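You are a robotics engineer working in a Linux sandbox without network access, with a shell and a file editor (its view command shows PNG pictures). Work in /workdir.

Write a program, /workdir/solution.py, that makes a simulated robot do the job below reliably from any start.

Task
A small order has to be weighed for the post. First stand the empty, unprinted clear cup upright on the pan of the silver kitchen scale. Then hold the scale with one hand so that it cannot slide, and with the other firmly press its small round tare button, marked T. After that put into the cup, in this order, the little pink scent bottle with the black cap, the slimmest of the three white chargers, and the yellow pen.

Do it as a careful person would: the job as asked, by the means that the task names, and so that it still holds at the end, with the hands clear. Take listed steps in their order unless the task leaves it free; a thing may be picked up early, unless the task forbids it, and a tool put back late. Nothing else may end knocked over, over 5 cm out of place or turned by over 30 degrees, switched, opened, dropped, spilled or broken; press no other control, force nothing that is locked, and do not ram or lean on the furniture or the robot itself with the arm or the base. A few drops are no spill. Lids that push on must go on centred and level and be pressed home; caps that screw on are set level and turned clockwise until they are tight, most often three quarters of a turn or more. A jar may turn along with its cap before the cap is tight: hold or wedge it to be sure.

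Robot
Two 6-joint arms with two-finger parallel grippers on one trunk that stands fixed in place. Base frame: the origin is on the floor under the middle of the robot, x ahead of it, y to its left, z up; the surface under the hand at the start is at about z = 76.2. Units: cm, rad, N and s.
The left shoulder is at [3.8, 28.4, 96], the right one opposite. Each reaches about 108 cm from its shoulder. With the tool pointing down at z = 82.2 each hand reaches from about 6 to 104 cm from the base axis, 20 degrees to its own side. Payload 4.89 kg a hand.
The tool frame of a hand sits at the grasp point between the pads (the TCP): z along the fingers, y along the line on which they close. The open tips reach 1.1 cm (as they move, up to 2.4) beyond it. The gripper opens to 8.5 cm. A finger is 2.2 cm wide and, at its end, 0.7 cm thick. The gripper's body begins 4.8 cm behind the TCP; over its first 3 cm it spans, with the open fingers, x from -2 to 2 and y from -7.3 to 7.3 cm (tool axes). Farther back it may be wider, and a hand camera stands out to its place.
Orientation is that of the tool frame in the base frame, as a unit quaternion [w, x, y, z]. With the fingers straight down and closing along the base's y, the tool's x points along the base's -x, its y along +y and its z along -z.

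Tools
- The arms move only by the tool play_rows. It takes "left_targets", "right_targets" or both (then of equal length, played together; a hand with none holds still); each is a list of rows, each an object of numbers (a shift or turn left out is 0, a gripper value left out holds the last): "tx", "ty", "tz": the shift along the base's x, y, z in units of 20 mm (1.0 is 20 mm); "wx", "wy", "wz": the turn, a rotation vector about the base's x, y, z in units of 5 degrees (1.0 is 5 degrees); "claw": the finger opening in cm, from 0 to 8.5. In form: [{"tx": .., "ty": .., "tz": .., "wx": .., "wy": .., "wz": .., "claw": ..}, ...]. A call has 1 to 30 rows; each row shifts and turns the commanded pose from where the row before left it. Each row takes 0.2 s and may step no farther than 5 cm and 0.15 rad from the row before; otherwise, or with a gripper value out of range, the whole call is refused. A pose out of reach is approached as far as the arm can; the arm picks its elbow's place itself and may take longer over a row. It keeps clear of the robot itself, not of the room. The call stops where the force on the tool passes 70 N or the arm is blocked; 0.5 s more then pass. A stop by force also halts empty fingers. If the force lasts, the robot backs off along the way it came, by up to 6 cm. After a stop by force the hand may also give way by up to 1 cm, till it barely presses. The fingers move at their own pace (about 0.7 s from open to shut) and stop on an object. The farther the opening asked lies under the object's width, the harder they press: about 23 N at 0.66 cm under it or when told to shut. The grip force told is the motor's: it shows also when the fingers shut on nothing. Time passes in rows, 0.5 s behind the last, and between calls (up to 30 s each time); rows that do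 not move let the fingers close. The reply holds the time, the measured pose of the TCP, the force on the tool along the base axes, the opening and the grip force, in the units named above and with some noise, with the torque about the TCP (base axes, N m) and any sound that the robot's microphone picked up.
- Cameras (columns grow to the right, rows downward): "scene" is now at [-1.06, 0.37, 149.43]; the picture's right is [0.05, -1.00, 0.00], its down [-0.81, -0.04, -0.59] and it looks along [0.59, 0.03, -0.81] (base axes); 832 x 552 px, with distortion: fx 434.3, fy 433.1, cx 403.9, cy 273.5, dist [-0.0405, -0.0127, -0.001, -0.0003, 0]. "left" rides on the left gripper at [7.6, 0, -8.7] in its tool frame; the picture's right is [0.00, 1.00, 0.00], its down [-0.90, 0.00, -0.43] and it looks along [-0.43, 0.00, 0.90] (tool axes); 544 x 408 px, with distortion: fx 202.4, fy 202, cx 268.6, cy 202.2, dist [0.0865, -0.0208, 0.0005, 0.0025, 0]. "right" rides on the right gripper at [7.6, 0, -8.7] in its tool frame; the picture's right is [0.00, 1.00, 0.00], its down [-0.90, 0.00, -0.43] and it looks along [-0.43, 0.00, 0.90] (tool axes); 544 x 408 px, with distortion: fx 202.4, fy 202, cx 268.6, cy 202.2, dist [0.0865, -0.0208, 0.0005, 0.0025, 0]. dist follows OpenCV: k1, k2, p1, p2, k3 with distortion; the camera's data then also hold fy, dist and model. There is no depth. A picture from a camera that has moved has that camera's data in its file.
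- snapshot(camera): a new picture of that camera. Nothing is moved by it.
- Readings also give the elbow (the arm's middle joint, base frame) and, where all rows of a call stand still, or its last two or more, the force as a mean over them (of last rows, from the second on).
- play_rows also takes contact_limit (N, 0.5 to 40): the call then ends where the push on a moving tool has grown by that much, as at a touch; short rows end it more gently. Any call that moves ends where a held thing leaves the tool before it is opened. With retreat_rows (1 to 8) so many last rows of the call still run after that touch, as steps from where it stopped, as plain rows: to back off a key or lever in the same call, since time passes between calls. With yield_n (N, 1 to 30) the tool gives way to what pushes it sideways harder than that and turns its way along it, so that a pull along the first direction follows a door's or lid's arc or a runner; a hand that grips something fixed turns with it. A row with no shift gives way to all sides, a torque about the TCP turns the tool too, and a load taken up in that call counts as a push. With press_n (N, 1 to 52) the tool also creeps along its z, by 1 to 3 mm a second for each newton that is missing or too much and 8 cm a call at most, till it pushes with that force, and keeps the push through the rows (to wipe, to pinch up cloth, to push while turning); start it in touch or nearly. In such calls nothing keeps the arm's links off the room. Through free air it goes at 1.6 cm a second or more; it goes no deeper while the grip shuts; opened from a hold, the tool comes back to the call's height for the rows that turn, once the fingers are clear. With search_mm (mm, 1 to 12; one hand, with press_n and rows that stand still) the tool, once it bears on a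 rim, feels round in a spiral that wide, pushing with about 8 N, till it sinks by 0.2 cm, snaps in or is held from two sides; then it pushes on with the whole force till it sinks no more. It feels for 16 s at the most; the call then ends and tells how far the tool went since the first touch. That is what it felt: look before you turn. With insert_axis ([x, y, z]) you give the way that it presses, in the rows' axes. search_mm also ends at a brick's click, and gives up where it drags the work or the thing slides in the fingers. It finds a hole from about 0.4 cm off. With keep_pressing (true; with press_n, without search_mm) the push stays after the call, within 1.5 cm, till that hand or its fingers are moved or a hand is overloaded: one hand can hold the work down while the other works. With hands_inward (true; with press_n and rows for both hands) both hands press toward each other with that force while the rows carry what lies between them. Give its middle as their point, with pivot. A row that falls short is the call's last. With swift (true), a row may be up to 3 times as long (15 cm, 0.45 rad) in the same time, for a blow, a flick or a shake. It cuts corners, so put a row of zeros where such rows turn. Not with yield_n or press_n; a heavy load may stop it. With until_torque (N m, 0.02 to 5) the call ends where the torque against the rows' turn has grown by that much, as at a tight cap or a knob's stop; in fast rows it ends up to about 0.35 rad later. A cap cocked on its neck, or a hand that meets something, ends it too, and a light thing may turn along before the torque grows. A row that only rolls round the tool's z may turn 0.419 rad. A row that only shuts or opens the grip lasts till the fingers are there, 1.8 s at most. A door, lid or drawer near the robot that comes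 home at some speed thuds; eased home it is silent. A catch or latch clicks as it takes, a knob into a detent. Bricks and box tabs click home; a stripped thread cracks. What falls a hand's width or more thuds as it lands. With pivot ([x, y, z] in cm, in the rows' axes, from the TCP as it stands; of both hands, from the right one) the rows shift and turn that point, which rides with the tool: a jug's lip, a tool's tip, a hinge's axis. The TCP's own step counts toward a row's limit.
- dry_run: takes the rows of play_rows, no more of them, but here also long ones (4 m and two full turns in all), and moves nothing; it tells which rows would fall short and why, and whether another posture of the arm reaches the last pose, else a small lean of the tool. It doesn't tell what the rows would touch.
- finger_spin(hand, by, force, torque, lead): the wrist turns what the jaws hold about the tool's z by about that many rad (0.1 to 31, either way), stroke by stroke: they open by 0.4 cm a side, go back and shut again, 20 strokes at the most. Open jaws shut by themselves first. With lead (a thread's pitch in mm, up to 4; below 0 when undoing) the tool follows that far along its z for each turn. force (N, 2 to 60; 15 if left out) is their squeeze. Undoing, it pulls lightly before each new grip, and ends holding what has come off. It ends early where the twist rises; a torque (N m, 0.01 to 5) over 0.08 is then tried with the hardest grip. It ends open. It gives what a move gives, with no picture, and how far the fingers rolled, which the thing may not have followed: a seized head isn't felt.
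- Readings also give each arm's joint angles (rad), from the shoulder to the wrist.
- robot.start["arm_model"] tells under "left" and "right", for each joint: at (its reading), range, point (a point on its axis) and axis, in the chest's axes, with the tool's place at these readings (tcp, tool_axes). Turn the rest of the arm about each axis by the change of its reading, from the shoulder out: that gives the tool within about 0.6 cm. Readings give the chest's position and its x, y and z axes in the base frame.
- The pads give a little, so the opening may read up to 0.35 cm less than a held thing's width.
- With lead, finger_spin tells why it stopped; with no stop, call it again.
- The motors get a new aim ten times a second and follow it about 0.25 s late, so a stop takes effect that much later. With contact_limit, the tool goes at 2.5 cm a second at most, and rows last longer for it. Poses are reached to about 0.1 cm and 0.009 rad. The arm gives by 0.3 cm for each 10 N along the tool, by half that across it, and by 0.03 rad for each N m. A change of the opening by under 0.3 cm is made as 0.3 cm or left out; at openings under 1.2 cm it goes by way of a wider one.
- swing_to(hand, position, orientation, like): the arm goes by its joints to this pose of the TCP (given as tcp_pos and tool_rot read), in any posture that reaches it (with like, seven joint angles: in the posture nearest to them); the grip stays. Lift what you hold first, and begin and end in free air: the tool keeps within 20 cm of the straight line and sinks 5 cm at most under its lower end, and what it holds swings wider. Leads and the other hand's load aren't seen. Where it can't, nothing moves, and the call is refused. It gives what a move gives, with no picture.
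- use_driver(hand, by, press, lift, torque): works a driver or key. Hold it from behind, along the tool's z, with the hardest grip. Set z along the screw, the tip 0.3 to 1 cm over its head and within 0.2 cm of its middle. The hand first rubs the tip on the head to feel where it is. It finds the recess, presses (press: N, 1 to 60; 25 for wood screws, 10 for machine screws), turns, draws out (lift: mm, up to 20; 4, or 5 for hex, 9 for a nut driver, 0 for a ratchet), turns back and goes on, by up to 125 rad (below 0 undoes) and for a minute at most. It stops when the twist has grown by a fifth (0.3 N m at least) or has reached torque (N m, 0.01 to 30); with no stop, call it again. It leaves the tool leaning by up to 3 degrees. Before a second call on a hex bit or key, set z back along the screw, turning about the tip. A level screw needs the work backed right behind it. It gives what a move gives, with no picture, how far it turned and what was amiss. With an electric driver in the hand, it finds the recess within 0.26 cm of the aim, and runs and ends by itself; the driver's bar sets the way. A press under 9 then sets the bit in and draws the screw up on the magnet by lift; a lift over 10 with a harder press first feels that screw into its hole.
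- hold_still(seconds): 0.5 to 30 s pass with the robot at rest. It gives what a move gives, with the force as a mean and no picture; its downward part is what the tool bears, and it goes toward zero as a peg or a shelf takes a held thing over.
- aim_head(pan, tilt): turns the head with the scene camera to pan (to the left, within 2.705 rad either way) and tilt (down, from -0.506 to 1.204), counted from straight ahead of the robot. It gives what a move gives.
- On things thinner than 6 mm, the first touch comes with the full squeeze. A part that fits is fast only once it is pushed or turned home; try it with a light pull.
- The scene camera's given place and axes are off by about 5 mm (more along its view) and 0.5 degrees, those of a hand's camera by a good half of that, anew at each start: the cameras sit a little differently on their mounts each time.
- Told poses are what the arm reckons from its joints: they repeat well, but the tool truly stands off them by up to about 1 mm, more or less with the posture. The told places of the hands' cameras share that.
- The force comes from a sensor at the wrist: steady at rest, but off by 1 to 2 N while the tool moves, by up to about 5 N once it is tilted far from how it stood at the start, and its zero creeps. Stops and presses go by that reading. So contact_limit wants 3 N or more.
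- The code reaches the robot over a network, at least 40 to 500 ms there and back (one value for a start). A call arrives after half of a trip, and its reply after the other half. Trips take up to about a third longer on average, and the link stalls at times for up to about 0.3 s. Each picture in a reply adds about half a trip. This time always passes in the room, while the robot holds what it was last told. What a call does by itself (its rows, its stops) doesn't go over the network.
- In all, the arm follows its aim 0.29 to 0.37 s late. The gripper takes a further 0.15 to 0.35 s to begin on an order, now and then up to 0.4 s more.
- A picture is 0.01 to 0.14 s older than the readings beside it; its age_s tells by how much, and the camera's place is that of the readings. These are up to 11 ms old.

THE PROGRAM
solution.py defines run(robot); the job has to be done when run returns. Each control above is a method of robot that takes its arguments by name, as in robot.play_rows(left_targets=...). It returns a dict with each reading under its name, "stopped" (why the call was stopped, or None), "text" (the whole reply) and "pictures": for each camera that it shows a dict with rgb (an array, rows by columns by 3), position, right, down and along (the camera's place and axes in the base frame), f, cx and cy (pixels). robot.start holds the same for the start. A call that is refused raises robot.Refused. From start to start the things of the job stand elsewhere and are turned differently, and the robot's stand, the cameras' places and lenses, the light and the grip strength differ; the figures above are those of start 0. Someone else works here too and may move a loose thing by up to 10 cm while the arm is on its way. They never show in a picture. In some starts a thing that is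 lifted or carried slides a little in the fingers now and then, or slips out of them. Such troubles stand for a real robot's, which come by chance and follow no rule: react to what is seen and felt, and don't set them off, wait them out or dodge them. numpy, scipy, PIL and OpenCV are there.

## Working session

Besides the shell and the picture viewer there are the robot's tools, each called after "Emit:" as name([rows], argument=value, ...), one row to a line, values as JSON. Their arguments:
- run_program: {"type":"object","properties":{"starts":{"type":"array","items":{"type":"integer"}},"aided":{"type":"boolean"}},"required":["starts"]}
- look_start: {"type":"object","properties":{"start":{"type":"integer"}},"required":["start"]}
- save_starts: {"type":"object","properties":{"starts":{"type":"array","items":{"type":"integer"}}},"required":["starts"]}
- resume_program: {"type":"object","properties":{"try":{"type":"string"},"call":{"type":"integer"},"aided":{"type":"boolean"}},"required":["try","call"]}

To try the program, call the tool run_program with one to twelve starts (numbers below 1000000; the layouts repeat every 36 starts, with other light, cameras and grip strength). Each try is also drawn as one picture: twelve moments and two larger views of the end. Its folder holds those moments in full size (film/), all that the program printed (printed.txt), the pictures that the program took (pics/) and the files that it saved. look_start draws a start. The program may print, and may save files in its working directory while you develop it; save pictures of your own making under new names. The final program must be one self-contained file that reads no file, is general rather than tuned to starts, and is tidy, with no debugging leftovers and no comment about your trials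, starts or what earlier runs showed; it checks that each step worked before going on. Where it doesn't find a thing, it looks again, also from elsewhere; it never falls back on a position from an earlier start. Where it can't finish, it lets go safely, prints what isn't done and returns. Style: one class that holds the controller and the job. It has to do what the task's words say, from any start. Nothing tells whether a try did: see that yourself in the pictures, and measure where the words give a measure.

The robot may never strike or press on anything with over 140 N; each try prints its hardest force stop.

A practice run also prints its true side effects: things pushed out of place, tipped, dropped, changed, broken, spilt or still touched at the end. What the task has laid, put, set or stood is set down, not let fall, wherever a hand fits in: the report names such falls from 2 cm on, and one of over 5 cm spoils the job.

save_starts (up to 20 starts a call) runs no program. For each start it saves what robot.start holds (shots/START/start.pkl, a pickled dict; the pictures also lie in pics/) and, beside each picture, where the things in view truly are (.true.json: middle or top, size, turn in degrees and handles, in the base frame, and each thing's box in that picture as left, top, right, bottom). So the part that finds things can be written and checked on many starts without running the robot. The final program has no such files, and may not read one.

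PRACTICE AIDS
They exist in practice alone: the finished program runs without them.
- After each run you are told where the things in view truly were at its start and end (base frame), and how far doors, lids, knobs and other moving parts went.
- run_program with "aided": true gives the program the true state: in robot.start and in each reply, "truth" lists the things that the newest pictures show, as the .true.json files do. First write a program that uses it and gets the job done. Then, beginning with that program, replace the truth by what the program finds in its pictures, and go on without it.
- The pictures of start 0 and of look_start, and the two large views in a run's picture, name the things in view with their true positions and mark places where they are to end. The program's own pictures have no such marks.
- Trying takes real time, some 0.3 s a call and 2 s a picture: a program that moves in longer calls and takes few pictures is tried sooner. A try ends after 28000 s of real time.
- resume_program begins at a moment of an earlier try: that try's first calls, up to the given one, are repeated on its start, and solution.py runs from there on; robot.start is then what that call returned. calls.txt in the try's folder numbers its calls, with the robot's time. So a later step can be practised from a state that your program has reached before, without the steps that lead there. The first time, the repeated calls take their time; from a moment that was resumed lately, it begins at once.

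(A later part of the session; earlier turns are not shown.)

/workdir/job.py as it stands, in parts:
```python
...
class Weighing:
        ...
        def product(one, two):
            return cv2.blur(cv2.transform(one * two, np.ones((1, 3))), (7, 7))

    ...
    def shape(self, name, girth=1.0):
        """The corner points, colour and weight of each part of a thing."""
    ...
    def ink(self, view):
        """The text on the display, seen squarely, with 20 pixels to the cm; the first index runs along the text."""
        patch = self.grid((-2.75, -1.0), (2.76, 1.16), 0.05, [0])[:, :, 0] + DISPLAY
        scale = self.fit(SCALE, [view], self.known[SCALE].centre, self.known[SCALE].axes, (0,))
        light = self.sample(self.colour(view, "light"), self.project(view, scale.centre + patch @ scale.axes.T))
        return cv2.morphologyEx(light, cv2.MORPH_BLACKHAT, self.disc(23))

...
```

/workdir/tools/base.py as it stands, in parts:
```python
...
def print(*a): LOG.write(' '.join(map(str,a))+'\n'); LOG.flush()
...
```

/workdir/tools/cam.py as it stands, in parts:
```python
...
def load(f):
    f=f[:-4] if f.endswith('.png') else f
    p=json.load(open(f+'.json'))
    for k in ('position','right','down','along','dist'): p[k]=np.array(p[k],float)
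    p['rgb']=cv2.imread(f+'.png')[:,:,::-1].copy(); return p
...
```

```bash
cd /workdir && sed -n 880,1324p job.py
```

```text
        cells = self.grid(*WORK_AREA, 1.0, [TABLE])[:, :, 0]
        bare = np.maximum(self.bare_table(), self.over_scale(cells))
        void = (1 - bare) * (cKDTree(np.vstack(self.clouds)[:, :2]).query(cells[..., :2])[0] > 2.5)
        risk = cv2.GaussianBlur(1 - bare, (0, 0), 5)**2 + 8 * cv2.GaussianBlur(void, (0, 0), 7)

        def cost(via):
            legs = [np.linspace(end[:2], via[:2], 20) - WORK_AREA[0] for end in (start, goal)]
            return sum(self.apart(leg[0], leg[-1]) * (0.15 + self.sample(risk, leg[:, ::-1]).mean()) for leg in legs)

        middle = (start + goal) / 2
        return min(self.grid(middle - 21, middle + 22, 3, [0]).reshape(-1, 3), key=cost).astype(float)

    def carry(self, position, axes, lowest, step=3.0):
        """Take the load over a position, turning it on the way; it stays above the lowest height."""
        hand = self.load.hand
        start, start_axes = self.pose(hand)
        via = self.route(start, position)
        heights = np.maximum(cv2.dilate(self.load.heights, self.disc(9)) + 2.2, lowest)
        balls = np.vstack([self.hand_balls(self.load.width), self.load.balls])

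        def height_for(first, last):
            poses = self.path(hand, *((np.r_[place[:2], start[2]], turn) for place, turn in (first, last)), 2.0)
            swept = np.vstack([self.placed(balls, *pose) for pose in poses])
            index = np.clip(swept[:, :2] - WORK_AREA[0], 0, np.array(heights.shape) - 1).round().astype(int)
            return start[2] + max(0, (heights[tuple(index.T)] + swept[:, 3] - swept[:, 2]).max())

        first = height_for((start, start_axes), (via, start_axes))
        last = max(position[2], height_for((via, start_axes), (position, axes)))
        if not self.arm(hand, np.r_[via[:2], max(first, last)], start_axes).fits:
            via, last = start, max(position[2], height_for((start, start_axes), (position, axes)))
            first = last
        self.rise(hand, first)
        self.move(hand, np.r_[via[:2], max(first, last)], step=step)
        self.move(hand, np.r_[position[:2], last], axes, step=step)

    def take_up(self, name, hand, width, balls):
        position, axes = self.pose(hand)
        balls = np.c_[(balls[:, :3] - position) @ axes, balls[:, 3]]
        self.load = Record(name=name, hand=hand, width=width, balls=balls, heights=self.height_map(name, 1.0))
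        self.trail[name] = [self.known[name].centre]
        if name in ITEMS:
            del self.known[name]

    def let_go(self, extra, lift):
        hand, width, self.load = self.load.hand, self.load.width, None
        opening = self.grip(hand, width + extra)
        # Fingers that stay short of the opening are jammed in the cup's mouth, and would take the cup along.
        if opening < width + extra - 0.08:
            self.grip(hand, opening - 0.35)
        self.move(hand, self.pose(hand)[0] + lift * UP, step=1.5)

    # ---------------------------------------------------------------- the cup

    def plan_cup_grasp(self, hand):
        """Where to pinch the cup's wall, counted from the middle of its rim, and the tool's axes."""
        rim, goal = self.known[CUP].centre, self.on_scale(PAN) + CUP_HEIGHT * UP
        options = []
        for bearing, side, tilt in itertools.product(range(0, 360, 15), (90, -90), (0, 15, 30)):
            axes = self.turn(self.level(bearing + 90), 6.5) @ self.facing(bearing + side, tilt)
            offset = (CUP_MOUTH - 0.1) * self.level(bearing) - UP
            legs = [(hand, place + offset, axes) for place in (rim + 15 * UP, rim, goal, goal + 15 * UP)]
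            arms = [self.arm(*leg) for leg in legs]
            if all(arm.fits for arm in arms):
                cramped = sum(max(0, 30 - (place + offset)[0]) for place in (rim, goal))
                cost = sum(abs(arm.twist) for arm in arms) / 2 + tilt / 5 + cramped / 4
                options.append(Record(cost=cost, offset=offset, axes=axes, legs=legs, claw=4.0))
        return self.first_feasible(options)

    def stand_cup(self):
        self.clouds = []
        self.seek(SCALE)
        self.seek(CUP)
        if self.cup_is_on_pan(2.5):
            return
        hand = self.hand_for(self.known[CUP].centre, self.on_scale(PAN))
        self.park(OTHER[hand])
        grasp = self.plan_cup_grasp(hand)
        offset, axes = grasp.offset, grasp.axes
        self.travel(hand, self.known[CUP].centre + offset + 6 * UP, axes, 4.0)
        if self.track(CUP, self.look(hand)) > 1.5:
            raise RuntimeError("the cup has moved")
        rim = self.known[CUP].centre
        self.move(hand, rim + offset + 4.5 * UP)
        if self.feel(hand, rim + offset) > 0.6 or self.track(CUP, self.look(hand)) > 0.7:
            raise RuntimeError("the cup's wall is not between the fingers")
        width = self.grip(hand, 0)
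        if not 0.1 < width < 1.1:
            self.grip(hand, 4.0)
            raise RuntimeError("the fingers did not shut on the cup's wall")
        self.take_up(CUP, hand, width, np.array([[*(rim - (CUP_HEIGHT - 3.4) * UP), 3.4], [*rim, CUP_RIM]]))

        lift = SCALE_TOP + CUP_HEIGHT + 2.5
        self.carry(np.r_[self.on_scale(PAN)[:2], lift] + offset, axes, TABLE + 4, step=1.2)
        for _ in range(4):
            view = self.look(hand)
            if self.track(SCALE, view) == np.inf and self.track(SCALE, self.look("scene")) == np.inf:
                raise RuntimeError("the scale is not where it was")
            above = np.r_[self.on_scale(PAN)[:2], lift] + offset
            near = self.apart(above, self.pose(hand)[0]) < 0.8
            self.move(hand, above, step=2.0)
            if near:
                break
        self.feel(hand, above - 3.2 * UP, step=0.5, force=3)
        self.let_go(2.6, 7)
        self.known[CUP].centre = self.on_scale(PAN) + CUP_HEIGHT * UP
        self.clouds = []
        self.inspect()
        if not self.cup_is_on_pan(2.5):
            raise RuntimeError("the cup does not stand in the middle of the pan")

    # ---------------------------------------------------------------- taring

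    def touch_position(self, place, axes):
        """Where the TCP is when the lowest edge of the shut fingers touches a place on the scale."""
        return self.on_scale(place) - axes @ [-np.sign(axes[2, 0]), 0, self.tip(0)]

    def touch_options(self, hand, place):
        """Ways to lay the finger tips on a place, with the hand's body high enough to clear what lies round the scale."""
        rim = self.known[CUP].centre
        for heading, tilt in itertools.product(range(0, 360, 20), (5, 15, 24, -15, -25, -33)):
            axes = self.facing(heading, tilt)
            position = self.touch_position(place, axes)
            above = np.r_[position[:2], rim[2] + 6.5]
            legs = [(hand, station, axes) for station in (above, position - UP)]
            arms = [self.arm(*leg) for leg in legs]
            if all(arm.fits for arm in arms):
                balls = self.limb_balls(hand, position, axes)
                to_cup = np.hypot(np.maximum(self.apart(balls, rim) - CUP_RIM, 0), np.maximum(balls[:, 2] - rim[2], 0))
                to_trunk = np.hypot(*np.maximum(balls[:, [0, 2]] - TRUNK_EDGE, 0).T)
                room = (np.minimum(to_cup, to_trunk) - balls[:, 3]).min()
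                if room > 1.8:
                    ease = min(room, 5) - 0.4 * abs(arms[1].twist) - 0.5 * (tilt < 0) - 0.05 * abs(tilt)
                    yield Record(hand=hand, place=place, above=above, axes=axes, legs=legs, balls=balls, ease=ease)

    def plan_tare(self):
        """How one hand holds the scale by its corner while the other presses, clear of the cup and each other."""
        def merit(holder, presser, balls):
            gaps = cdist(holder.balls[:, :3], balls[:, :3]) - holder.balls[:, 3:] - balls[:, 3]
            return np.interp(gaps.min(), (-10, 4, 8), (-40, 4, 8)) + holder.ease + presser.ease

        def way_in(touch):
            poses = self.path(touch.hand, self.parking(touch.hand), (touch.above, touch.axes), 6.0)[-8:]
            lowered = [touch.balls + [0, 0, lift, 0] for lift in (0, 4, 8, 12)]
            return np.vstack(lowered + [self.limb_balls(touch.hand, *pose) for pose in poses])

        pairs = [pair for hand in SIDE for pair in itertools.product(self.touch_options(hand, CORNER),
                                                                     self.touch_options(OTHER[hand], BUTTON))]
        pairs.sort(key=lambda pair: -merit(*pair, pair[1].balls))
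        return self.first_feasible(Record(cost=-merit(holder, presser, way_in(presser)), holder=holder, presser=presser,
                                          legs=holder.legs + presser.legs, claw=0) for holder, presser in pairs[:300])

    def press(self, touch, force, **options):
        """Come down on a place on the scale, and press on it."""
        self.move(touch.hand, touch.above, touch.axes, 0)
        self.move(touch.hand, self.touch_position(touch.place, touch.axes) + 8 * UP, step=2.0)
        if self.track(SCALE, self.look(touch.hand)) > 1.5:
            raise RuntimeError("the scale has moved")
        position = self.touch_position(touch.place, touch.axes)
        self.move(touch.hand, position + 1.5 * UP, step=2.0)
        if not 0.4 < self.feel(touch.hand, position - UP, step=0.4) < 1.5:
            raise RuntimeError("the scale was not felt where it was seen")
        self.play(touch.hand, [{}] * 8, press_n=force, insert_axis=[0, 0, -1], **options)

    def tare(self):
        views = self.inspect()
        if not self.cup_is_on_pan(3.5):
            self.stand_cup()
            views = self.inspect()
        if self.untared is None:
            self.untared = self.read_display(views)
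        self.park(*SIDE)
        plan = self.plan_tare()
        holder, presser = plan.holder, plan.presser
        try:
            self.press(holder, 14, keep_pressing=True)
            if self.state[holder.hand + "_wrist_force"][2] < 8:
                raise RuntimeError("the scale is not held down")
            self.press(presser, 22)
        finally:
            for touch in (presser, holder):
                self.rise(touch.hand, touch.above[2])
                self.move(touch.hand, *self.parking(touch.hand))
        self.reading = self.read_display(self.inspect())
        if not self.shows_zero(self.reading):
            raise RuntimeError("the display does not show zero")

    # ---------------------------------------------------------------- the items

    def rod_grasps(self, name):
        """Grasps on a round thing; the best are near its top and slanted, to let it down into the cup endwise."""
        item, found = ITEMS[name], self.known[name]
        for (sign, end), (rank, inset) in itertools.product(zip((-1, 1), item.ends), enumerate(item.insets)):
            along = sign * found.axes[:, 2]
            spot = found.centre + end * found.axes[:, 2] - inset * along
            level = self.unit(np.cross(UP, along) + [0, 1e-6, 0])
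            for roll, slant, way in itertools.product(range(0, 360, 12), (0, 20, 35, 50, 62, 80), (-1, 1)):
                across = self.turn(along, roll) @ level
                axes = self.frame(self.turn(across, way * slant) @ -along, across)
                for exit in [along] if along[2] > 0.7 else [UP, -axes[:, 2]]:
                    yield Record(spot=spot, axes=axes, depth=0.7, width=2 * item.radius, claw=2 * item.radius + 1.9,
                                 exit=exit, cost=(slant / 60)**2 + 0.5 * (sign < 0) + 1.5 * rank)

    def block_grasps(self, name):
        """Grasps on any two opposite faces of the charger, or from its back to its prongs."""
        item, found = ITEMS[name], self.known[name]
        middle = found.centre + np.mean(item.ends) * found.axes[:, 2]
        sizes = [2 * half for half in PARTS[name][0][:2]] + [np.ptp(item.ends)]
        for side, sign, tilt in itertools.product(range(3), (-1, 1), (0, 15, -15, 30, -30)):
            across = sign * found.axes[:, side]
            if abs(across[2]) < 0.3:
                across = self.unit(across * [1, 1, 0])
            down = self.turn(across, tilt) @ self.unit(across[2] * across - UP)
            yield Record(spot=middle if side == 2 else found.centre, axes=self.frame(down, across), depth=0.6,
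                         width=sizes[side], claw=sizes[side] + 1.1, exit=UP, cost=abs(tilt) / 15 + (side == 2))

    def plan_grasp(self, name, hand):
        """The grasp with the most room round the hand, and if may be one from which the cup can be filled."""
        found, room, options = self.known[name], self.clearance(name), []
        darkness = self.darkness([*self.album, self.scene, *found.views])
        for grasp in self.block_grasps(name) if name == CHARGER else self.rod_grasps(name):
            axes = grasp.axes
            if axes[2, 2] > -0.62 or abs(axes[2, 1]) > 0.6:
                continue
            grasp.position = grasp.spot + (grasp.depth - self.tip(grasp.width)) * axes[:, 2]
            shut = self.placed(self.hand_balls(grasp.width), grasp.position, axes)
            too_low = max(0, TABLE + 0.25 - (shut[:, 2] - shut[:, 3]).min())
            grasp.position = grasp.position + too_low * UP
            clear = np.r_[(grasp.position + 13 * grasp.exit)[:2], CRUISE]
            arms = [self.arm(hand, position, axes) for position in (grasp.position, clear)]
            if too_low > 1.0 or not all(arm.fits for arm in arms):
                continue
            balls = self.hand_balls(grasp.claw)
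            margin = np.interp(balls[:, 2], (-6, -1, 1.5), (2.5, 0.7, 0.25))
            gaps = np.min([room(self.placed(balls, grasp.position + lift * grasp.exit, axes)) for lift in (0, 3, 7, 12)], 0)
            shortfall = np.maximum(margin - gaps, 0) / np.sqrt(margin + 0.5)
            grasp.cost += 3 * shortfall.max()**2 + 0.3 * (shortfall**2).sum() + too_low + 0.1 * abs(arms[0].twist)
            wrist = np.array(arms[0].joints[1:])[:, 1::-1] - WORK_AREA[0, ::-1]
            grasp.cost += (self.sample(darkness, wrist).max() / 3)**2
            grasp.cost += sum(4 for other in self.failed_grasps if np.linalg.norm(other.spot - grasp.spot) < 1
                              and abs(other.axes[:, 1] @ axes[:, 1]) > 0.9)
            options.append(grasp)
        options = sorted(options, key=lambda option: option.cost)[:12]
        own = self.placed(self.item_balls(name), found.centre, found.axes)
        for grasp in options:
            held = np.c_[(own[:, :3] - grasp.position) @ grasp.axes, own[:, 3]]
            grasp.cost += 0 if self.releases(name, hand, held, grasp.width) else 3
            grasp.legs = [(hand, grasp.position + lift * grasp.exit, grasp.axes) for lift in (12, 0)]
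        return self.first_feasible(options)

    def releases(self, name, hand, held, width):
        """Poses, counted from the rim's middle, that take a held item as deep as can be into a free part of the cup."""
        balls = np.vstack([self.hand_balls(width + 0.8) * [1, 1, 1, 1.6] + [0, 0, 0, 0.3], held + [0, 0, 0, 0.25]])
        spots = np.vstack([np.zeros(3), *(r * self.level(np.arange(0, 360, 30)) for r in (0.8, 1.5, 2.1))])
        taken = np.array(self.spots_in_cup or [np.zeros(3)])
        crowding = -np.minimum(self.apart(spots[:, None], taken).min(1), 3 if self.spots_in_cup else 1.5)
        floor, options = CUP_FLOOR - CUP_HEIGHT, []
        for heading, tilt in itertools.product(range(0, 360, 15), range(-40, 41, 5)):
            axes = self.facing(heading, tilt)
            turned, item = self.placed(balls, 0, axes), self.placed(held, 0, axes)
            steepness = abs(self.unit(item[-1, :3] - item[0, :3])[2])
            if name != CHARGER and steepness < 0.85:
                continue
            lowest = item[item[:, 2].argmin()]
            shifts = spots - (item[:, :3].mean(0) if name == CHARGER else lowest[:3]) * [1, 1, 0]
            out, radius = np.hypot(*np.moveaxis(turned[:, :2] + shifts[:, None, :2], -1, 0)), turned[:, 3]
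            in_cone = floor * np.minimum((CUP_MOUTH - out - radius) / (CUP_MOUTH - CUP_FOOT), 1)
            on_rim = np.sqrt(np.maximum(radius**2 - np.maximum(abs(out - CUP_MOUTH - 0.15) - 0.15, 0)**2, 0))
            bounds = np.where(out + radius < CUP_MOUTH, in_cone, np.where(out - radius < CUP_RIM, on_rim, floor))
            shifts[:, 2] = (np.maximum(bounds, floor + radius - 0.25) - turned[:, 2]).max(1)
            falls = shifts[:, 2] + lowest[2] - lowest[3] - floor
            costs = falls + 1.2 * crowding + 30 * (1 - steepness) * (name != CHARGER) + 0.03 * abs(tilt)
            overhangs = (out + radius > CUP_MOUTH)[:, -len(held):][:, item[:, 2] < lowest[2] + 3].any(1)
            costs[overhangs | (falls > 4.9) & (name != CHARGER)] = np.inf
            best = costs.argmin()
            legs = [(hand, self.known[CUP].centre + shifts[best] + lift * UP, axes) for lift in (18, 0)]
            arms = [self.arm(*leg) for leg in legs]
            if costs[best] < np.inf and all(arm.fits for arm in arms):
                options.append(Record(cost=costs[best] + 0.5 * abs(arms[1].twist), legs=legs, claw=width, axes=axes,
                                      offset=shifts[best], spot=spots[best], fall=falls[best],
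                                      entry=-floor - falls[best]))
        return options

    def close_in(self, name, hand, grasp):
        """Come down on an item, with a last look on the way, and shut the fingers on it; gives their opening."""
        def demand(condition, trouble):
            if not condition:
                self.failed_grasps.append(grasp)
                raise RuntimeError(trouble)

        found = self.known[name]
        demand(self.feel(hand, grasp.position + 4.5 * grasp.exit, force=6) < 1, f"something is above the {name}")
        view = self.look(hand)
        closer = self.fit(name, [view, *found.views], found.centre, found.axes, (0.1, 0))
        if self.match([view], self.shape(name), closer.centre, closer.axes, 0.15) < 0.28:
            raise RuntimeError(f"the {name} has moved")
        self.known[name] = closer
        position = grasp.position + (closer.centre - found.centre) * [1, 1, 0]
        self.feel(hand, position + 3.5 * grasp.exit, force=6)
        # The charger is low, so the fingers feel their way on down to what it lies on.
        further = 0.7 * (name == CHARGER)
        demand(self.feel(hand, position - further * grasp.exit) < 1.2, f"something is in the way at the {name}")
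        if self.state["stopped"]:
            self.move(hand, self.pose(hand)[0] + (0.1 + 0.35 * further) * grasp.exit)
        width = self.grip(hand, 0)
        if abs(width - grasp.width) > 0.55:
            self.grip(hand, grasp.claw)
        demand(abs(width - grasp.width) <= 0.55, f"the fingers did not shut on the {name}")
        return width

    def pick(self, name):
        self.scene = self.overview()
        found = self.seek(name)
        hand = found.views[0].camera
        tall = self.height_map(name, 1.0)[self.apart(self.grid(*WORK_AREA, 1.0, [0])[:, :, 0], found.centre) < 17].max()
        if tall < CRUISE - 15:
            # Seen along its length, an item is not hidden by a wall beside it.
            skew = (self.bearing(found.axes[:, 2]) - self.bearing(found.centre - self.shoulder(hand)) + 90) % 180 - 90
            views = self.look_round(hand, found.centre, SIDE[hand] * np.clip(skew, -40, 40), max(tall + 9, TABLE + 20))
            closer = self.detect(name, views, found.centre, 3)[0] if views else found
            if closer.score < 0.85 * FAIR[name]:
                raise RuntimeError(f"the {name} has moved")
            closer.views = views or found.views
            found = self.known[name] = closer
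        grasp = self.plan_grasp(name, hand)
        self.travel(hand, grasp.position + 12 * grasp.exit, grasp.axes, grasp.claw)
        try:
            width = self.close_in(name, hand, grasp)
        except RuntimeError:
            self.move(hand, grasp.position + 12 * grasp.exit, step=1.5)
            raise
        found = self.known[name]
        self.take_up(name, hand, width, self.placed(self.item_balls(name), found.centre, found.axes))
        self.move(hand, self.pose(hand)[0] + (13 if name == PEN and grasp.exit[2] < 1 else 4) * grasp.exit, step=1.5)

    def bring_over_cup(self, above, axes):
        """Carry the load to a place counted from the rim's middle, by way of a look at the cup past the fingers."""
        hand, back = self.load.hand, self.unit(axes[:, 0] * [1, 1, 0])
        for shift in range(0, 16, 3):
            across, _, ahead = -(above - shift * back) @ axes - HAND_CAMERA
            if across > -0.4 * ahead:
                break
        for _ in range(4):
            self.carry(self.known[CUP].centre + above, axes, TABLE + 10)
            self.drive(hand, self.known[CUP].centre + above - shift * back, step=2.0)
            moved = self.track(CUP, self.look(hand))
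            if moved < 1.5:
                self.move(hand, self.known[CUP].centre + above, axes, step=2.0)
                return
            if moved == np.inf and self.track(CUP, self.look("scene")) == np.inf:
                break
        raise RuntimeError("the cup is not where it was")

    def put_in_cup(self):
        load, hand = self.load, self.load.hand
        for attempt in range(5):
            plan = self.first_feasible(self.releases(load.name, hand, load.balls, load.width))
            above = plan.offset + (plan.entry + 3) * UP
            self.bring_over_cup(above, plan.axes)
            short = self.feel(hand, self.known[CUP].centre + plan.offset - 0.2 * UP * (plan.fall < 0.1), force=3)
            self.spots_in_cup.append(plan.spot)
            if short < 0.6 or plan.fall + short < min(3.3 + 0.6 * attempt, 4.5) or (attempt >= 3 and short < plan.entry - 1):
                self.let_go(0.8, max(6, plan.entry - 4))
                return
            self.move(hand, self.known[CUP].centre + above, step=1.5)
        raise RuntimeError(f"the {load.name} does not go into the cup")

    def has_arrived(self, name):
        """Whether the scale has taken on weight, and the item does not lie beside the cup."""
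        views = self.inspect()
        reading = self.read_display(views)
        if not self.differ(reading, self.reading):
            return False
        for found in self.detect(name, views, self.known[SCALE].centre, 11):
            wall = np.interp(found.centre[2] - SCALE_TOP, (0, CUP_HEIGHT), (CUP_FOOT + 0.7, CUP_RIM + 1.5))
            if found.score >= 0.85 * FAIR[name] and self.apart(found.centre, self.known[CUP].centre) > wall:
                self.known[name] = found
                return False
        self.reading = reading
        return True

    def add(self, name):
        if self.trail[name] and self.has_arrived(name):
            return
        self.pick(name)
        self.put_in_cup()
        if not self.has_arrived(name):
            raise RuntimeError(f"the {name} is not in the cup")
        if not self.cup_is_on_pan(4.0):
            self.stand_cup()

    # ---------------------------------------------------------------- the whole job

    def set_down(self):
        """Put the load on a patch of bare table near by, or else straight down."""
        name, hand = self.load.name, self.load.hand
        position, axes = self.pose(hand)
        cells = self.grid(*WORK_AREA, 1.0, [TABLE])[:, :, 0]
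        costs = 0.005 * self.apart(cells, position) - cv2.GaussianBlur(self.bare_table(), (0, 0), 6)
        spots = cells.reshape(-1, 3)[np.argsort(costs + self.over_scale(cells), axis=None)]
        spots = spots[::5] - (axes @ self.load.balls[:, :3].mean(0)) * [1, 1, 0]
        with suppress(StopIteration, RuntimeError):
            spot = next(spot for spot in spots if all(self.arm(hand, spot + z * UP, axes).fits for z in (5, 25)))
            self.carry(spot + 12 * UP, axes, TABLE + 4)
        if self.load:
            below = np.r_[self.pose(hand)[0][:2], TABLE]
            self.feel(hand, below, force=3)
            self.trail[name].insert(0, below + 2 * UP)
            self.let_go(2.0, 6)

    def stand_down(self):
        """Let go of a load safely, and take both hands out of the way."""
        with suppress(RuntimeError, self.robot.Refused):
            if self.load:
                self.set_down()
        for hand in sorted(SIDE, key=lambda name: -self.pose(name)[0][2]):
            with suppress(RuntimeError, self.robot.Refused):
                self.rise(hand, CRUISE)
                for _ in range(8):
                    if self.drive(hand, *self.parking(hand)) < 1.5:
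                        break

    def accomplish(self, title, step):
        for _ in range(TRIES):
            try:
                step()
                return True
            except (RuntimeError, LookupError, self.robot.Refused) as trouble:
                print(f"Could not yet {title}: {trouble}.")
                self.stand_down()
                if isinstance(trouble, LookupError):
                    break
        return False

    def work(self):
        steps = [("look the table over", self.survey), ("stand the cup on the scale", self.stand_cup),
                 ("tare the scale", self.tare), *((f"put the {name} into the cup", partial(self.add, name))
                                                  for name in ORDER)]
        while steps and self.accomplish(*steps[0]):
            del steps[0]
        self.accomplish("draw the hands back", partial(self.park, *SIDE))
        print("Not done: " + "; ".join(title for title, _ in steps) + "." if steps else "The order is weighed.")


def run(robot):
    Weighing(robot).work()
```

```bash
cd /workdir && cat dev/t34.py; echo -----; cat dev/t35.py; echo -----; cat dev/off.py; echo ----; cat dev/logged.py; echo ----; cat tools/sum.py; cat tools/ed.py
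```

```text
"collect display patches of all inspect views"
from off import *
out=[]
for run in sys.argv[2:]:
    J=new(run); L=open(f'runs/{run}/log.txt').read().split('\n'); snaps=[]; step=''; last=None; k=0
    for l in L:
        m=re.match(r'   snap (\w+) (\S+) (\d+)',l)
        if m: snaps.append((int(m[3]),m[2]))
        m=re.match(r'DETECT scale 3 ([\d.]+) \[(.*?)\] \[(.*?)\]',l)
        if m: c=np.array(m[2].split(),float); x=np.array(m[3].split(),float); last=Record(centre=c,axes=J.turn(UP,J.bearing(x)))
        if l.startswith('DISPLAY'):
            I=[]
            for n,t in snaps[::-1]:
                I.append(n)
                if 'read_display' not in t and len(I)%3==0: break
            J.known[SCALE]=last; P=[]
            for n in I[::-1]:
                v=J.v(n); patch = J.grid((-2.75, -1.0), (2.76, 1.16), 0.05, [0])[:, :, 0] + DISPLAY
                s=J.fit(SCALE,[v],last.centre,last.axes,(0.25,0)); u=J.project(v, s.centre + patch @ s.axes.T)
                P.append((J.sample(J.colour(v,'light'),u),J.sample(v.rgb.max(2).astype(np.float32),u)))
            out.append((run,k,P)); k+=1
            if k>6: break
pickle.dump(out,open(sys.argv[1],'wb'))
-----
import pickle,numpy as np,cv2,sys
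D=pickle.load(open('dev/d1.pkl','rb'))+pickle.load(open('dev/d2.pkl','rb'))
disc=cv2.getStructuringElement(cv2.MORPH_ELLIPSE,(23,23))
rows=[]
for run,k,P in D:
    I=[cv2.morphologyEx(l,cv2.MORPH_BLACKHAT,disc) for l,_ in P]
    if max(i.max() for i in I[:3])<0.42:
        T=[np.clip(raw.T[::-1],0,255) for _,raw in P[:3]]+[np.clip(i.T[::-1]*500,0,255) for i in I[:3]]
        r=np.hstack(T).astype(np.uint8); r=np.ascontiguousarray(r); cv2.putText(r,run[-4:]+'.%d/%d'%(k,len(P)),(335,10),0,.35,255); rows.append(r)
print(len(D),len(rows)); rows=rows[:44]; rows+=[rows[0]*0]*(len(rows)%2); h=len(rows)//2
cv2.imwrite('view/a.png',np.hstack([np.vstack(rows[:h]),np.vstack(rows[h:])]))
-----
import sys; sys.path[:0]=['/workdir','/workdir/tools','/workdir/dev']
import pickle, time, json, glob, re
import numpy as np, cv2
import job
from job import *
import cam
from tags import tags
from data import T, RUNS
np.set_printoptions(precision=2, suppress=True, linewidth=200)
class Fake:
    class Refused(Exception): pass
    def __init__(s, start): s.start=pickle.load(open(f'/workdir/shots/{start%36}/start.pkl','rb'))
def view(J,f,w=8.5):
    c=f.split('_')[-1]
    J.state=dict(J.state,left_opening=w,right_opening=w); v=J.develop(c,cam.load(f)); v.file=f
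    if c=='scene': J.balance('scene',[v])
    return v
def old(run):
    s=int(run.split('start')[1]); J=Weighing(Fake(s)); M=pickle.load(open('/workdir/dev/mounts.pkl','rb'))
    J.tags=tags(run)
    for h in SIDE:
        J.mount[h]=M[run,h]; V=[view(J,f) for f,c,t in J.tags if c==h and t=='survey']; J.balance(h,V); J.album+=V
    J.scene=[view(J,f) for f,c,t in J.tags if c=='scene' and t=='survey'][0]
    J.get=lambda tag,w=8.5:[view(J,f,w) for f,c,t in J.tags if t.startswith(tag)]
    t=J.t=T(s)
    J.known[SCALE]=Record(centre=np.r_[t['scale'][:2],78],axes=J.turn(UP,t['yaw']))
    J.known[CUP]=Record(centre=J.on_scale(PAN)+CUP_HEIGHT*UP,axes=np.eye(3))
    return J
def want(t,name):
    lv=Weighing.level
    return {BOTTLE:(t['bottle'],UP),PEN:(t['pen']+5.4*t['axis'],t['axis']),CHARGER:(t['charger']+.8*lv(t['desk']),-lv(t['desk']))}[name]
def describe(J,g):
    z=g.axes[:,2]; y=g.axes[:,1]
    return 'pos %s z %s y %s w %.1f+%.1f cost %.2f'%(g.position,z,y,g.width,g.claw,g.cost)
def drawmap(J,name,g=None,h=12,k=7):
    cell=.35; H=J.height_map(name,cell); c=J.known[name].centre
    i,j=((c[:2]-h-WORK_AREA[0])/cell).astype(int); n=int(2*h/cell); o=WORK_AREA[0]+np.array([i,j])*cell
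    M=np.full((n,n),TABLE); B=H[i:i+n,j:j+n]; M[:B.shape[0],:B.shape[1]]=B
    im=cv2.applyColorMap(np.clip((M-c[2]+8)/20*255,0,255).astype(np.uint8),cv2.COLORMAP_TURBO); im[M<=TABLE+.01]=0
    im=cv2.resize(im[::-1,::-1],None,fx=k,fy=k,interpolation=cv2.INTER_NEAREST)
    px=lambda p:(int((n-.5-(p[1]-o[1])/cell)*k),int((n-.5-(p[0]-o[0])/cell)*k))
    for b in J.placed(J.item_balls(name),c,J.known[name].axes): cv2.circle(im,px(b),int(b[3]/cell*k),(160,160,160),1)
    if g:
        room=J.clearance(name); B=J.placed(J.hand_balls(g.claw),g.position,g.axes)
        for b,r in zip(B,room(B)):
            if b[3]<3: cv2.circle(im,px(b),int(b[3]/cell*k),(255,255,255) if r>.3 else (255,0,255),1)
        cv2.putText(im,'%.2f'%g.cost,(5,20),0,.6,(255,255,255),2)
    return im
def new(run):
    "job with the calibration of a logged run; J.v(n) gives snapshot n"
    s=int(run.split('start')[1]); J=Weighing(Fake(s)); D=pickle.load(open(f'/workdir/runs/{run}/snaps.pkl','rb'))
    J.mount.update(D['mount']); J.gain.update(D['gain']); J.snaps=D['snaps']; J.inks=D['inks']
    fs=sorted(f[:-4] for f in glob.glob(f'/workdir/runs/{run}/pics/*.png') if '/000_' not in f); assert len(fs)==len(J.snaps)
    J.files=fs; J.v=lambda n:view(J,fs[n],J.snaps[n]['w'] or 0)
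    J.idx=lambda *words:[n for n,p in enumerate(J.snaps) if all(w in p['tag']+' '+p['camera'] for w in words)]
    def at(n): J.known={k:Record(centre=c,axes=a,score=1) for k,(c,a) in J.snaps[n]['known'].items()}
    J.at=at
    try: J.t=T(s%36)
    except Exception: J.t=None
    return J
def overlay(J,name,v,f,h=40,k=4):
    u=J.project(v,f.centre[None])[0]; x0,y0=int(u[0])-h,int(u[1])-h
    im=np.clip((v.rgb*J.gain[v.camera]/5.5),0,1)**.7*255
    im=cv2.copyMakeBorder(im.astype(np.uint8)[...,::-1],400,400,400,400,0)[y0+400:y0+400+2*h,x0+400:x0+400+2*h]
    if im.shape[:2]!=(2*h,2*h): return np.zeros((2*h*k,2*h*k,3),np.uint8)
    im=cv2.resize(im,None,fx=k,fy=k,interpolation=cv2.INTER_CUBIC)
    for pts,*_ in J.shape(name):
        p=(J.project(v,pts@f.axes.T+f.centre)-[x0,y0]+.5)*k
        cv2.polylines(im,[cv2.convexHull(p.astype(np.int32))],True,(0,255,0))
    cv2.putText(im,'%.2f'%f.score,(4,16),0,.55,(0,255,255),2); return im
----


# ======== practice only ========
import pickle, sys, traceback, time
LOG = open('log.txt', 'w')
def fmt(x):
    if isinstance(x, (np.ndarray, np.floating, float)): return str(np.round(np.asarray(x, float), 2).tolist()).replace(', ', ' ')
    return str(x)
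def log(*a):
    LOG.write(' '.join(map(fmt, a)) + '\n'); LOG.flush()
TRUE = {'plain clear cup': CUP, 'kitchen scale': SCALE, BOTTLE: BOTTLE, CHARGER: CHARGER, PEN: PEN}
class Logged(Weighing):
    def __init__(s, robot):
        super().__init__(robot); s.T = {}; s.dup = set(); s.snaps = []; s.note(robot.start); s.inks = []
    def note(s, o):
        L = o.get('truth') or []
        for t in L:
            n = t['name']; c = np.array(t.get('centre', t.get('top')), float)
            if n in ('gum packet', 'brown crisp bag', 'new flat bag') or sum(u['name'] == n for u in L) > 1: s.dup.add(n)
            if n in s.dup: continue
            if n in s.T and np.linalg.norm(c - s.T[n]['c']) > 0.3 and n != 'black scent cap':
                log('      TRUTH', n, s.T[n]['c'], '->', c, t.get('yaw'), t.get('tilt'))
            s.T[n] = dict(t, c=c)
    def stack(s):
        f = sys._getframe(2); out = []
        while f and f.f_code.co_name != 'accomplish':
            if f.f_code.co_name not in out: out.append(f.f_code.co_name)
            f = f.f_back
        return '/'.join(out[::-1])
    def look(s, camera):
        o = s.robot.snapshot(camera=camera); tag = s.stack(); log('   snap', camera, tag, len(s.snaps)); s.note(o)
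        s.snaps.append(dict(camera=camera, tag=tag, w=s.state.get(camera + '_opening'), truth=dict(s.T), known={k: (v.centre, v.axes) for k, v in s.known.items()}))
        v = s.develop(camera, o['pictures'][camera]); v.n = len(s.snaps) - 1
        return v
    def calibrate(s, camera, views):
        super().calibrate(camera, views); log('mount', camera, s.mount[camera] * [1, 1, 1, 57, 57, 57])
    def drive(s, hand, position, *a, **k):
        try: return super().drive(hand, position, *a, **k)
        finally:
            e = np.linalg.norm(s.pose(hand)[0] - position); st = s.state['stopped']
            log('go', hand[0], np.asarray(position, float), s.pose(hand)[1][:, 2], 'e%.2f' % e, 'F', np.array(s.state[hand + '_wrist_force']), 'w', s.state[hand + '_opening'], 't', s.state['time_s'], 'touch' if st and 'as much as' in st else st or '')
    def grip(s, hand, opening):
        w = super().grip(hand, opening); log('grip', hand, opening, w, s.state[hand + '_grip_force'], s.state[hand + '_wrist_force']); return w
    def detect(s, name, views, *a, **k):
        F = super().detect(name, views, *a, **k)
        log('DETECT', name, len(views), ' | '.join('%.2f %s %s' % (f.score, fmt(f.centre), fmt(f.axes[:, 0 if name == SCALE else 2]) if name != CUP else '') for f in F)); return F
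    def track(s, name, view):
        m = super().track(name, view); log('TRACK', name, float(m), s.known[name].score, s.known[name].centre); return m
    def plan_grasp(s, name, hand):
        g = super().plan_grasp(name, hand); f = s.known[name]
        log('GRASP', name, f.score, f.centre, f.axes[:, 2], '->', g.position, 'z', g.axes[:, 2], 'y', g.axes[:, 1], 'w', g.width, 'cost', g.cost); return g
    def first_feasible(s, options):
        r = super().first_feasible(options)
        if hasattr(r, 'fall'): log('RELEASE', r.offset, 'z', r.axes[:, 2], 'spot', r.spot[:2], 'fall', r.fall)
        else: log('PLAN cost', r.cost)
        return r
    def can_go(s, legs, claw):
        ok = super().can_go(legs, claw)
        if not ok: log('NOGO', legs[-1][0], legs[-1][1], legs[-1][2][:, 2])
        return ok
    def play(s, hand, rows, **k):
        r = super().play(hand, rows, **k)
        if 'press_n' in k: log('PRESS', hand, k['press_n'], s.pose(hand)[0], np.array(s.state['left_wrist_force']), np.array(s.state['right_wrist_force']), s.state['stopped'])
        return r
    def match(s, views, shape, centre, axes, slack=0.0):
        m = super().match(views, shape, centre, axes, slack)
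        if sys._getframe(1).f_code.co_name in ('pick', 'close_in'): log('HOVER', m, centre)
        return m
    def read_display(s, views):
        ink = super().read_display(views); cols = np.nonzero(ink.max(1) > 0.5 * ink.max())[0]; s.inks.append(ink)
        log('DISPLAY max', ink.max(), 'width', np.ptp(cols) / 20, 'diff', s.differ(ink, s.reading) if s.reading is not None and s.reading.ndim == 2 else ''); return ink
    def accomplish(s, title, step):
        def logged():
            log('STEP', title)
            try: step()
            except Exception as e:
                log('TROUBLE', repr(e)); raise
        return super().accomplish(title, logged)
    def work(s):
        try: super().work()
        except Exception: log(traceback.format_exc()); print(traceback.format_exc()[-500:])
        finally:
            log('END t', s.state['time_s'], 'cpu', time.process_time())
            pickle.dump(dict(snaps=s.snaps, mount=s.mount, gain=s.gain, inks=s.inks), open('snaps.pkl', 'wb'))

def run(robot):
    Logged(robot).work()
----
import sys,glob,re
for r in sorted(glob.glob('/workdir/runs/%s_*'%sys.argv[1])):
    L=open(r+'/log.txt').read().split('\n')
    print('==',r.split('_')[-1],L[-2][:60])
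    for l in L:
        if re.match(r'TROUBLE|NOGO|Traceback|\w*Error',l) or (len(sys.argv)>2 and re.match(sys.argv[2],l)): print('   ',l[:190])
class Ed:
    def __init__(s,f='/workdir/job.py'): s.f=f; s.s=open(f).read()
    def rep(s,a,b):
        assert s.s.count(a)==1,(s.s.count(a),a); s.s=s.s.replace(a,b)
    def span(s,a,b,new):
        assert s.s.count(a)==1,(s.s.count(a),a); i=s.s.index(a); j=s.s.index(b,i+len(a)); s.s=s.s[:i]+new+s.s[j:]
    def method(s,name,new):
        "replace a whole method"
        import re
        m=re.search(r'(    @staticmethod\n)?    def %s\(.*?\n\n(?=    (def |@|# ---)|\n?def run)'%name,s.s,re.S); assert m,name
        s.s=s.s[:m.start()]+(new.strip('\n')+'\n\n' if new else '')+s.s[m.end():]
    def save(s): open(s.f,'w').write(s.s); compile(s.s,s.f,'exec')
```

```bash
cd /workdir && export OMP_NUM_THREADS=1 OPENBLAS_NUM_THREADS=1 && cat > dev/t36.py <<'E'
import pickle,numpy as np,cv2,sys,itertools
from scipy import ndimage
D=pickle.load(open('dev/d1.pkl','rb'))+pickle.load(open('dev/d2.pkl','rb'))
disc=cv2.getStructuringElement(cv2.MORPH_ELLIPSE,(23,23))
def dist(ink,earlier):
    padded = np.pad(ink, 8, "edge")
    x, y = cv2.minMaxLoc(cv2.matchTemplate(padded, earlier, cv2.TM_CCOEFF_NORMED))[3]
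    new, old = padded[y:y + ink.shape[0], x:x + ink.shape[1]] / ink.max(), earlier / earlier.max()
    shared, of_new, of_old = (ndimage.uniform_filter1d(product.sum(1), 20) for product in (new * old, new**2, old**2))
    most = np.sqrt(abs(of_new * of_old))
    return ((most - shared) / (most + 0.2 * of_new.max())).max()
R={}
for run,k,P in D:
    R.setdefault(run,[]).append([cv2.morphologyEx(l,cv2.MORPH_BLACKHAT,disc) for l,_ in P])
leg=lambda i:min(h.max() for h in np.array_split(i,2))
for run,L in R.items():
    out=[]
    for A,B in zip(L,L[1:]):
        a,b=max(A,key=np.sum),max(B,key=np.sum)
        good=lambda S:[i for i in S if leg(i)>0.75*max(map(leg,S))]
        M=np.array([[dist(q,p) for p in good(A)] for q in good(B)])
        out.append('%.2f/%.2f/%.2f'%(dist(b,a),M.min(),np.median(M)))
    print(run[:3],run[-4:],' '.join(out))
E
python dev/t36.py
```

```text
020 1069 0.46/0.46/0.54 0.59/0.57/0.59 0.26/0.22/0.25 0.26/0.25/0.26
020 1070 0.51/0.50/0.51 0.55/0.49/0.54 0.17/0.15/0.16 0.20/0.19/0.20
020 1071 0.57/0.50/0.57 0.60/0.47/0.59 0.18/0.17/0.20 0.24/0.21/0.23
020 1072 0.60/0.44/0.54 0.60/0.53/0.59 0.22/0.20/0.22 0.26/0.20/0.24
020 1073 0.56/0.43/0.54 0.57/0.55/0.57 0.23/0.20/0.23 0.26/0.20/0.23
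020 1074 0.58/0.43/0.55 0.54/0.53/0.54 0.18/0.18/0.19 0.22/0.21/0.24
020 1076 0.54/0.54/0.58 0.02/0.02/0.02 0.58/0.58/0.58 0.19/0.19/0.20 0.24/0.17/0.20
020 1077 0.63/0.51/0.61 0.62/0.55/0.59 0.19/0.16/0.17 0.22/0.17/0.21
020 1078 0.52/0.52/0.52 0.53/0.53/0.53 0.24/0.24/0.24 0.25/0.25/0.25
020 1079 0.42/0.42/0.42
020 1097 0.52/0.30/0.41 0.51/0.31/0.41 0.20/0.19/0.19 0.02/0.02/0.10 0.02/0.02/0.09
021 1092 0.55/0.52/0.53 0.52/0.44/0.48 0.14/0.12/0.13 0.18/0.14/0.16
021 1094 0.55/0.53/0.54 0.57/0.50/0.54 0.14/0.14/0.14 0.20/0.20/0.20
021 1095 0.53/0.51/0.54 0.55/0.53/0.55 0.17/0.17/0.20 0.22/0.21/0.22
021 1098 0.50/0.49/0.49 0.52/0.47/0.51 0.21/0.16/0.18 0.20/0.20/0.20
021 1101 0.50/0.39/0.49 0.54/0.39/0.50 0.14/0.12/0.14 0.15/0.15/0.15
021 1102 0.52/0.46/0.55 0.49/0.49/0.51 0.22/0.22/0.22 0.22/0.19/0.20
021 1111 0.44/0.44/0.53 0.53/0.51/0.55 0.15/0.14/0.17 0.19/0.15/0.18
021 1115 0.54/0.47/0.53 0.54/0.49/0.54 0.18/0.15/0.18 0.24/0.17/0.21
021 1133 0.58/0.44/0.51 0.52/0.52/0.52 0.29/0.29/0.29 0.17/0.17/0.35
021 1169 0.46/0.38/0.54 0.51/0.50/0.54 0.19/0.12/0.18 0.15/0.13/0.18
022 1116 0.55/0.55/0.55 0.60/0.60/0.60 0.01/0.01/0.01 0.02/0.02/0.02 0.20/0.20/0.20 0.01/0.01/0.01
022 1117 0.46/0.46/0.49 0.60/0.54/0.57 0.19/0.17/0.21 0.02/0.01/0.02 0.23/0.23/0.24
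022 1118 0.57/0.57/0.59 0.01/0.01/0.02 0.02/0.00/0.02 0.01/0.01/0.02 0.02/0.01/0.02 0.01/0.01/0.01
022 1119 0.54/0.54/0.56 0.02/0.01/0.02 0.01/0.01/0.02 0.01/0.01/0.02 0.01/0.01/0.02 0.01/0.00/0.02
022 1121 0.50/0.49/0.53 0.01/0.01/0.01 0.50/0.50/0.56 0.16/0.16/0.19 0.01/0.01/0.02 0.02/0.01/0.02
022 1122 0.52/0.46/0.54 0.55/0.52/0.55 0.01/0.01/0.03 0.18/0.12/0.17 0.02/0.01/0.02 0.01/0.01/0.02
022 1123 0.55/0.52/0.54 0.02/0.01/0.02 0.02/0.02/0.02 0.02/0.02/0.03 0.02/0.02/0.02 0.03/0.01/0.02/workdir/dev/t36.py:8: RuntimeWarning: invalid value encountered in divide
  new, old = padded[y:y + ink.shape[0], x:x + ink.shape[1]] / ink.max(), earlier / earlier.max()
Traceback (most recent call last):
  File "/workdir/dev/t36.py", line 22, in <module>
    out.append('%.2f/%.2f/%.2f'%(dist(b,a),M.min(),np.median(M)))
                                           ~~~~~^^
ValueError: zero-size array to reduction operation minimum which has no identity
```

```bash
cd /workdir && export OMP_NUM_THREADS=1 OPENBLAS_NUM_THREADS=1 && sed -i 's/leg(i)>0.75/leg(i)>=0.75/' dev/t36.py && python dev/t36.py 2>/dev/null | tail -n +29; grep -h DISPLAY runs/02[0-4]_*/log.txt | awk '{print $3}' | sort -n | head -8
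```

```text
024 1124 nan/nan/nan 0.20/0.20/0.20 0.26/0.64/0.64 nan/nan/nan nan/nan/nan nan/nan/nan
024 1126 0.57/0.45/0.56 0.02/0.01/0.02 0.01/0.01/0.02 0.01/0.01/0.01 0.01/0.01/0.02 0.01/0.01/0.02
024 1127 0.54/0.48/0.54 0.12/0.01/0.02 0.38/0.33/0.38 0.25/0.24/0.27
024 1128 0.54/0.44/0.49 0.01/0.01/0.01
024 1129 0.49/0.49/0.55 0.02/0.02/0.02 0.58/0.57/0.58 0.02/0.02/0.03 0.19/0.19/0.19 0.24/0.21/0.22
024 1130 0.60/0.45/0.53 0.01/0.01/0.03 0.02/0.02/0.02 0.02/0.02/0.02 0.03/0.03/0.03 0.02/0.02/0.03
0.21
0.22
0.24
0.25
0.26
0.27
0.27
0.27
```

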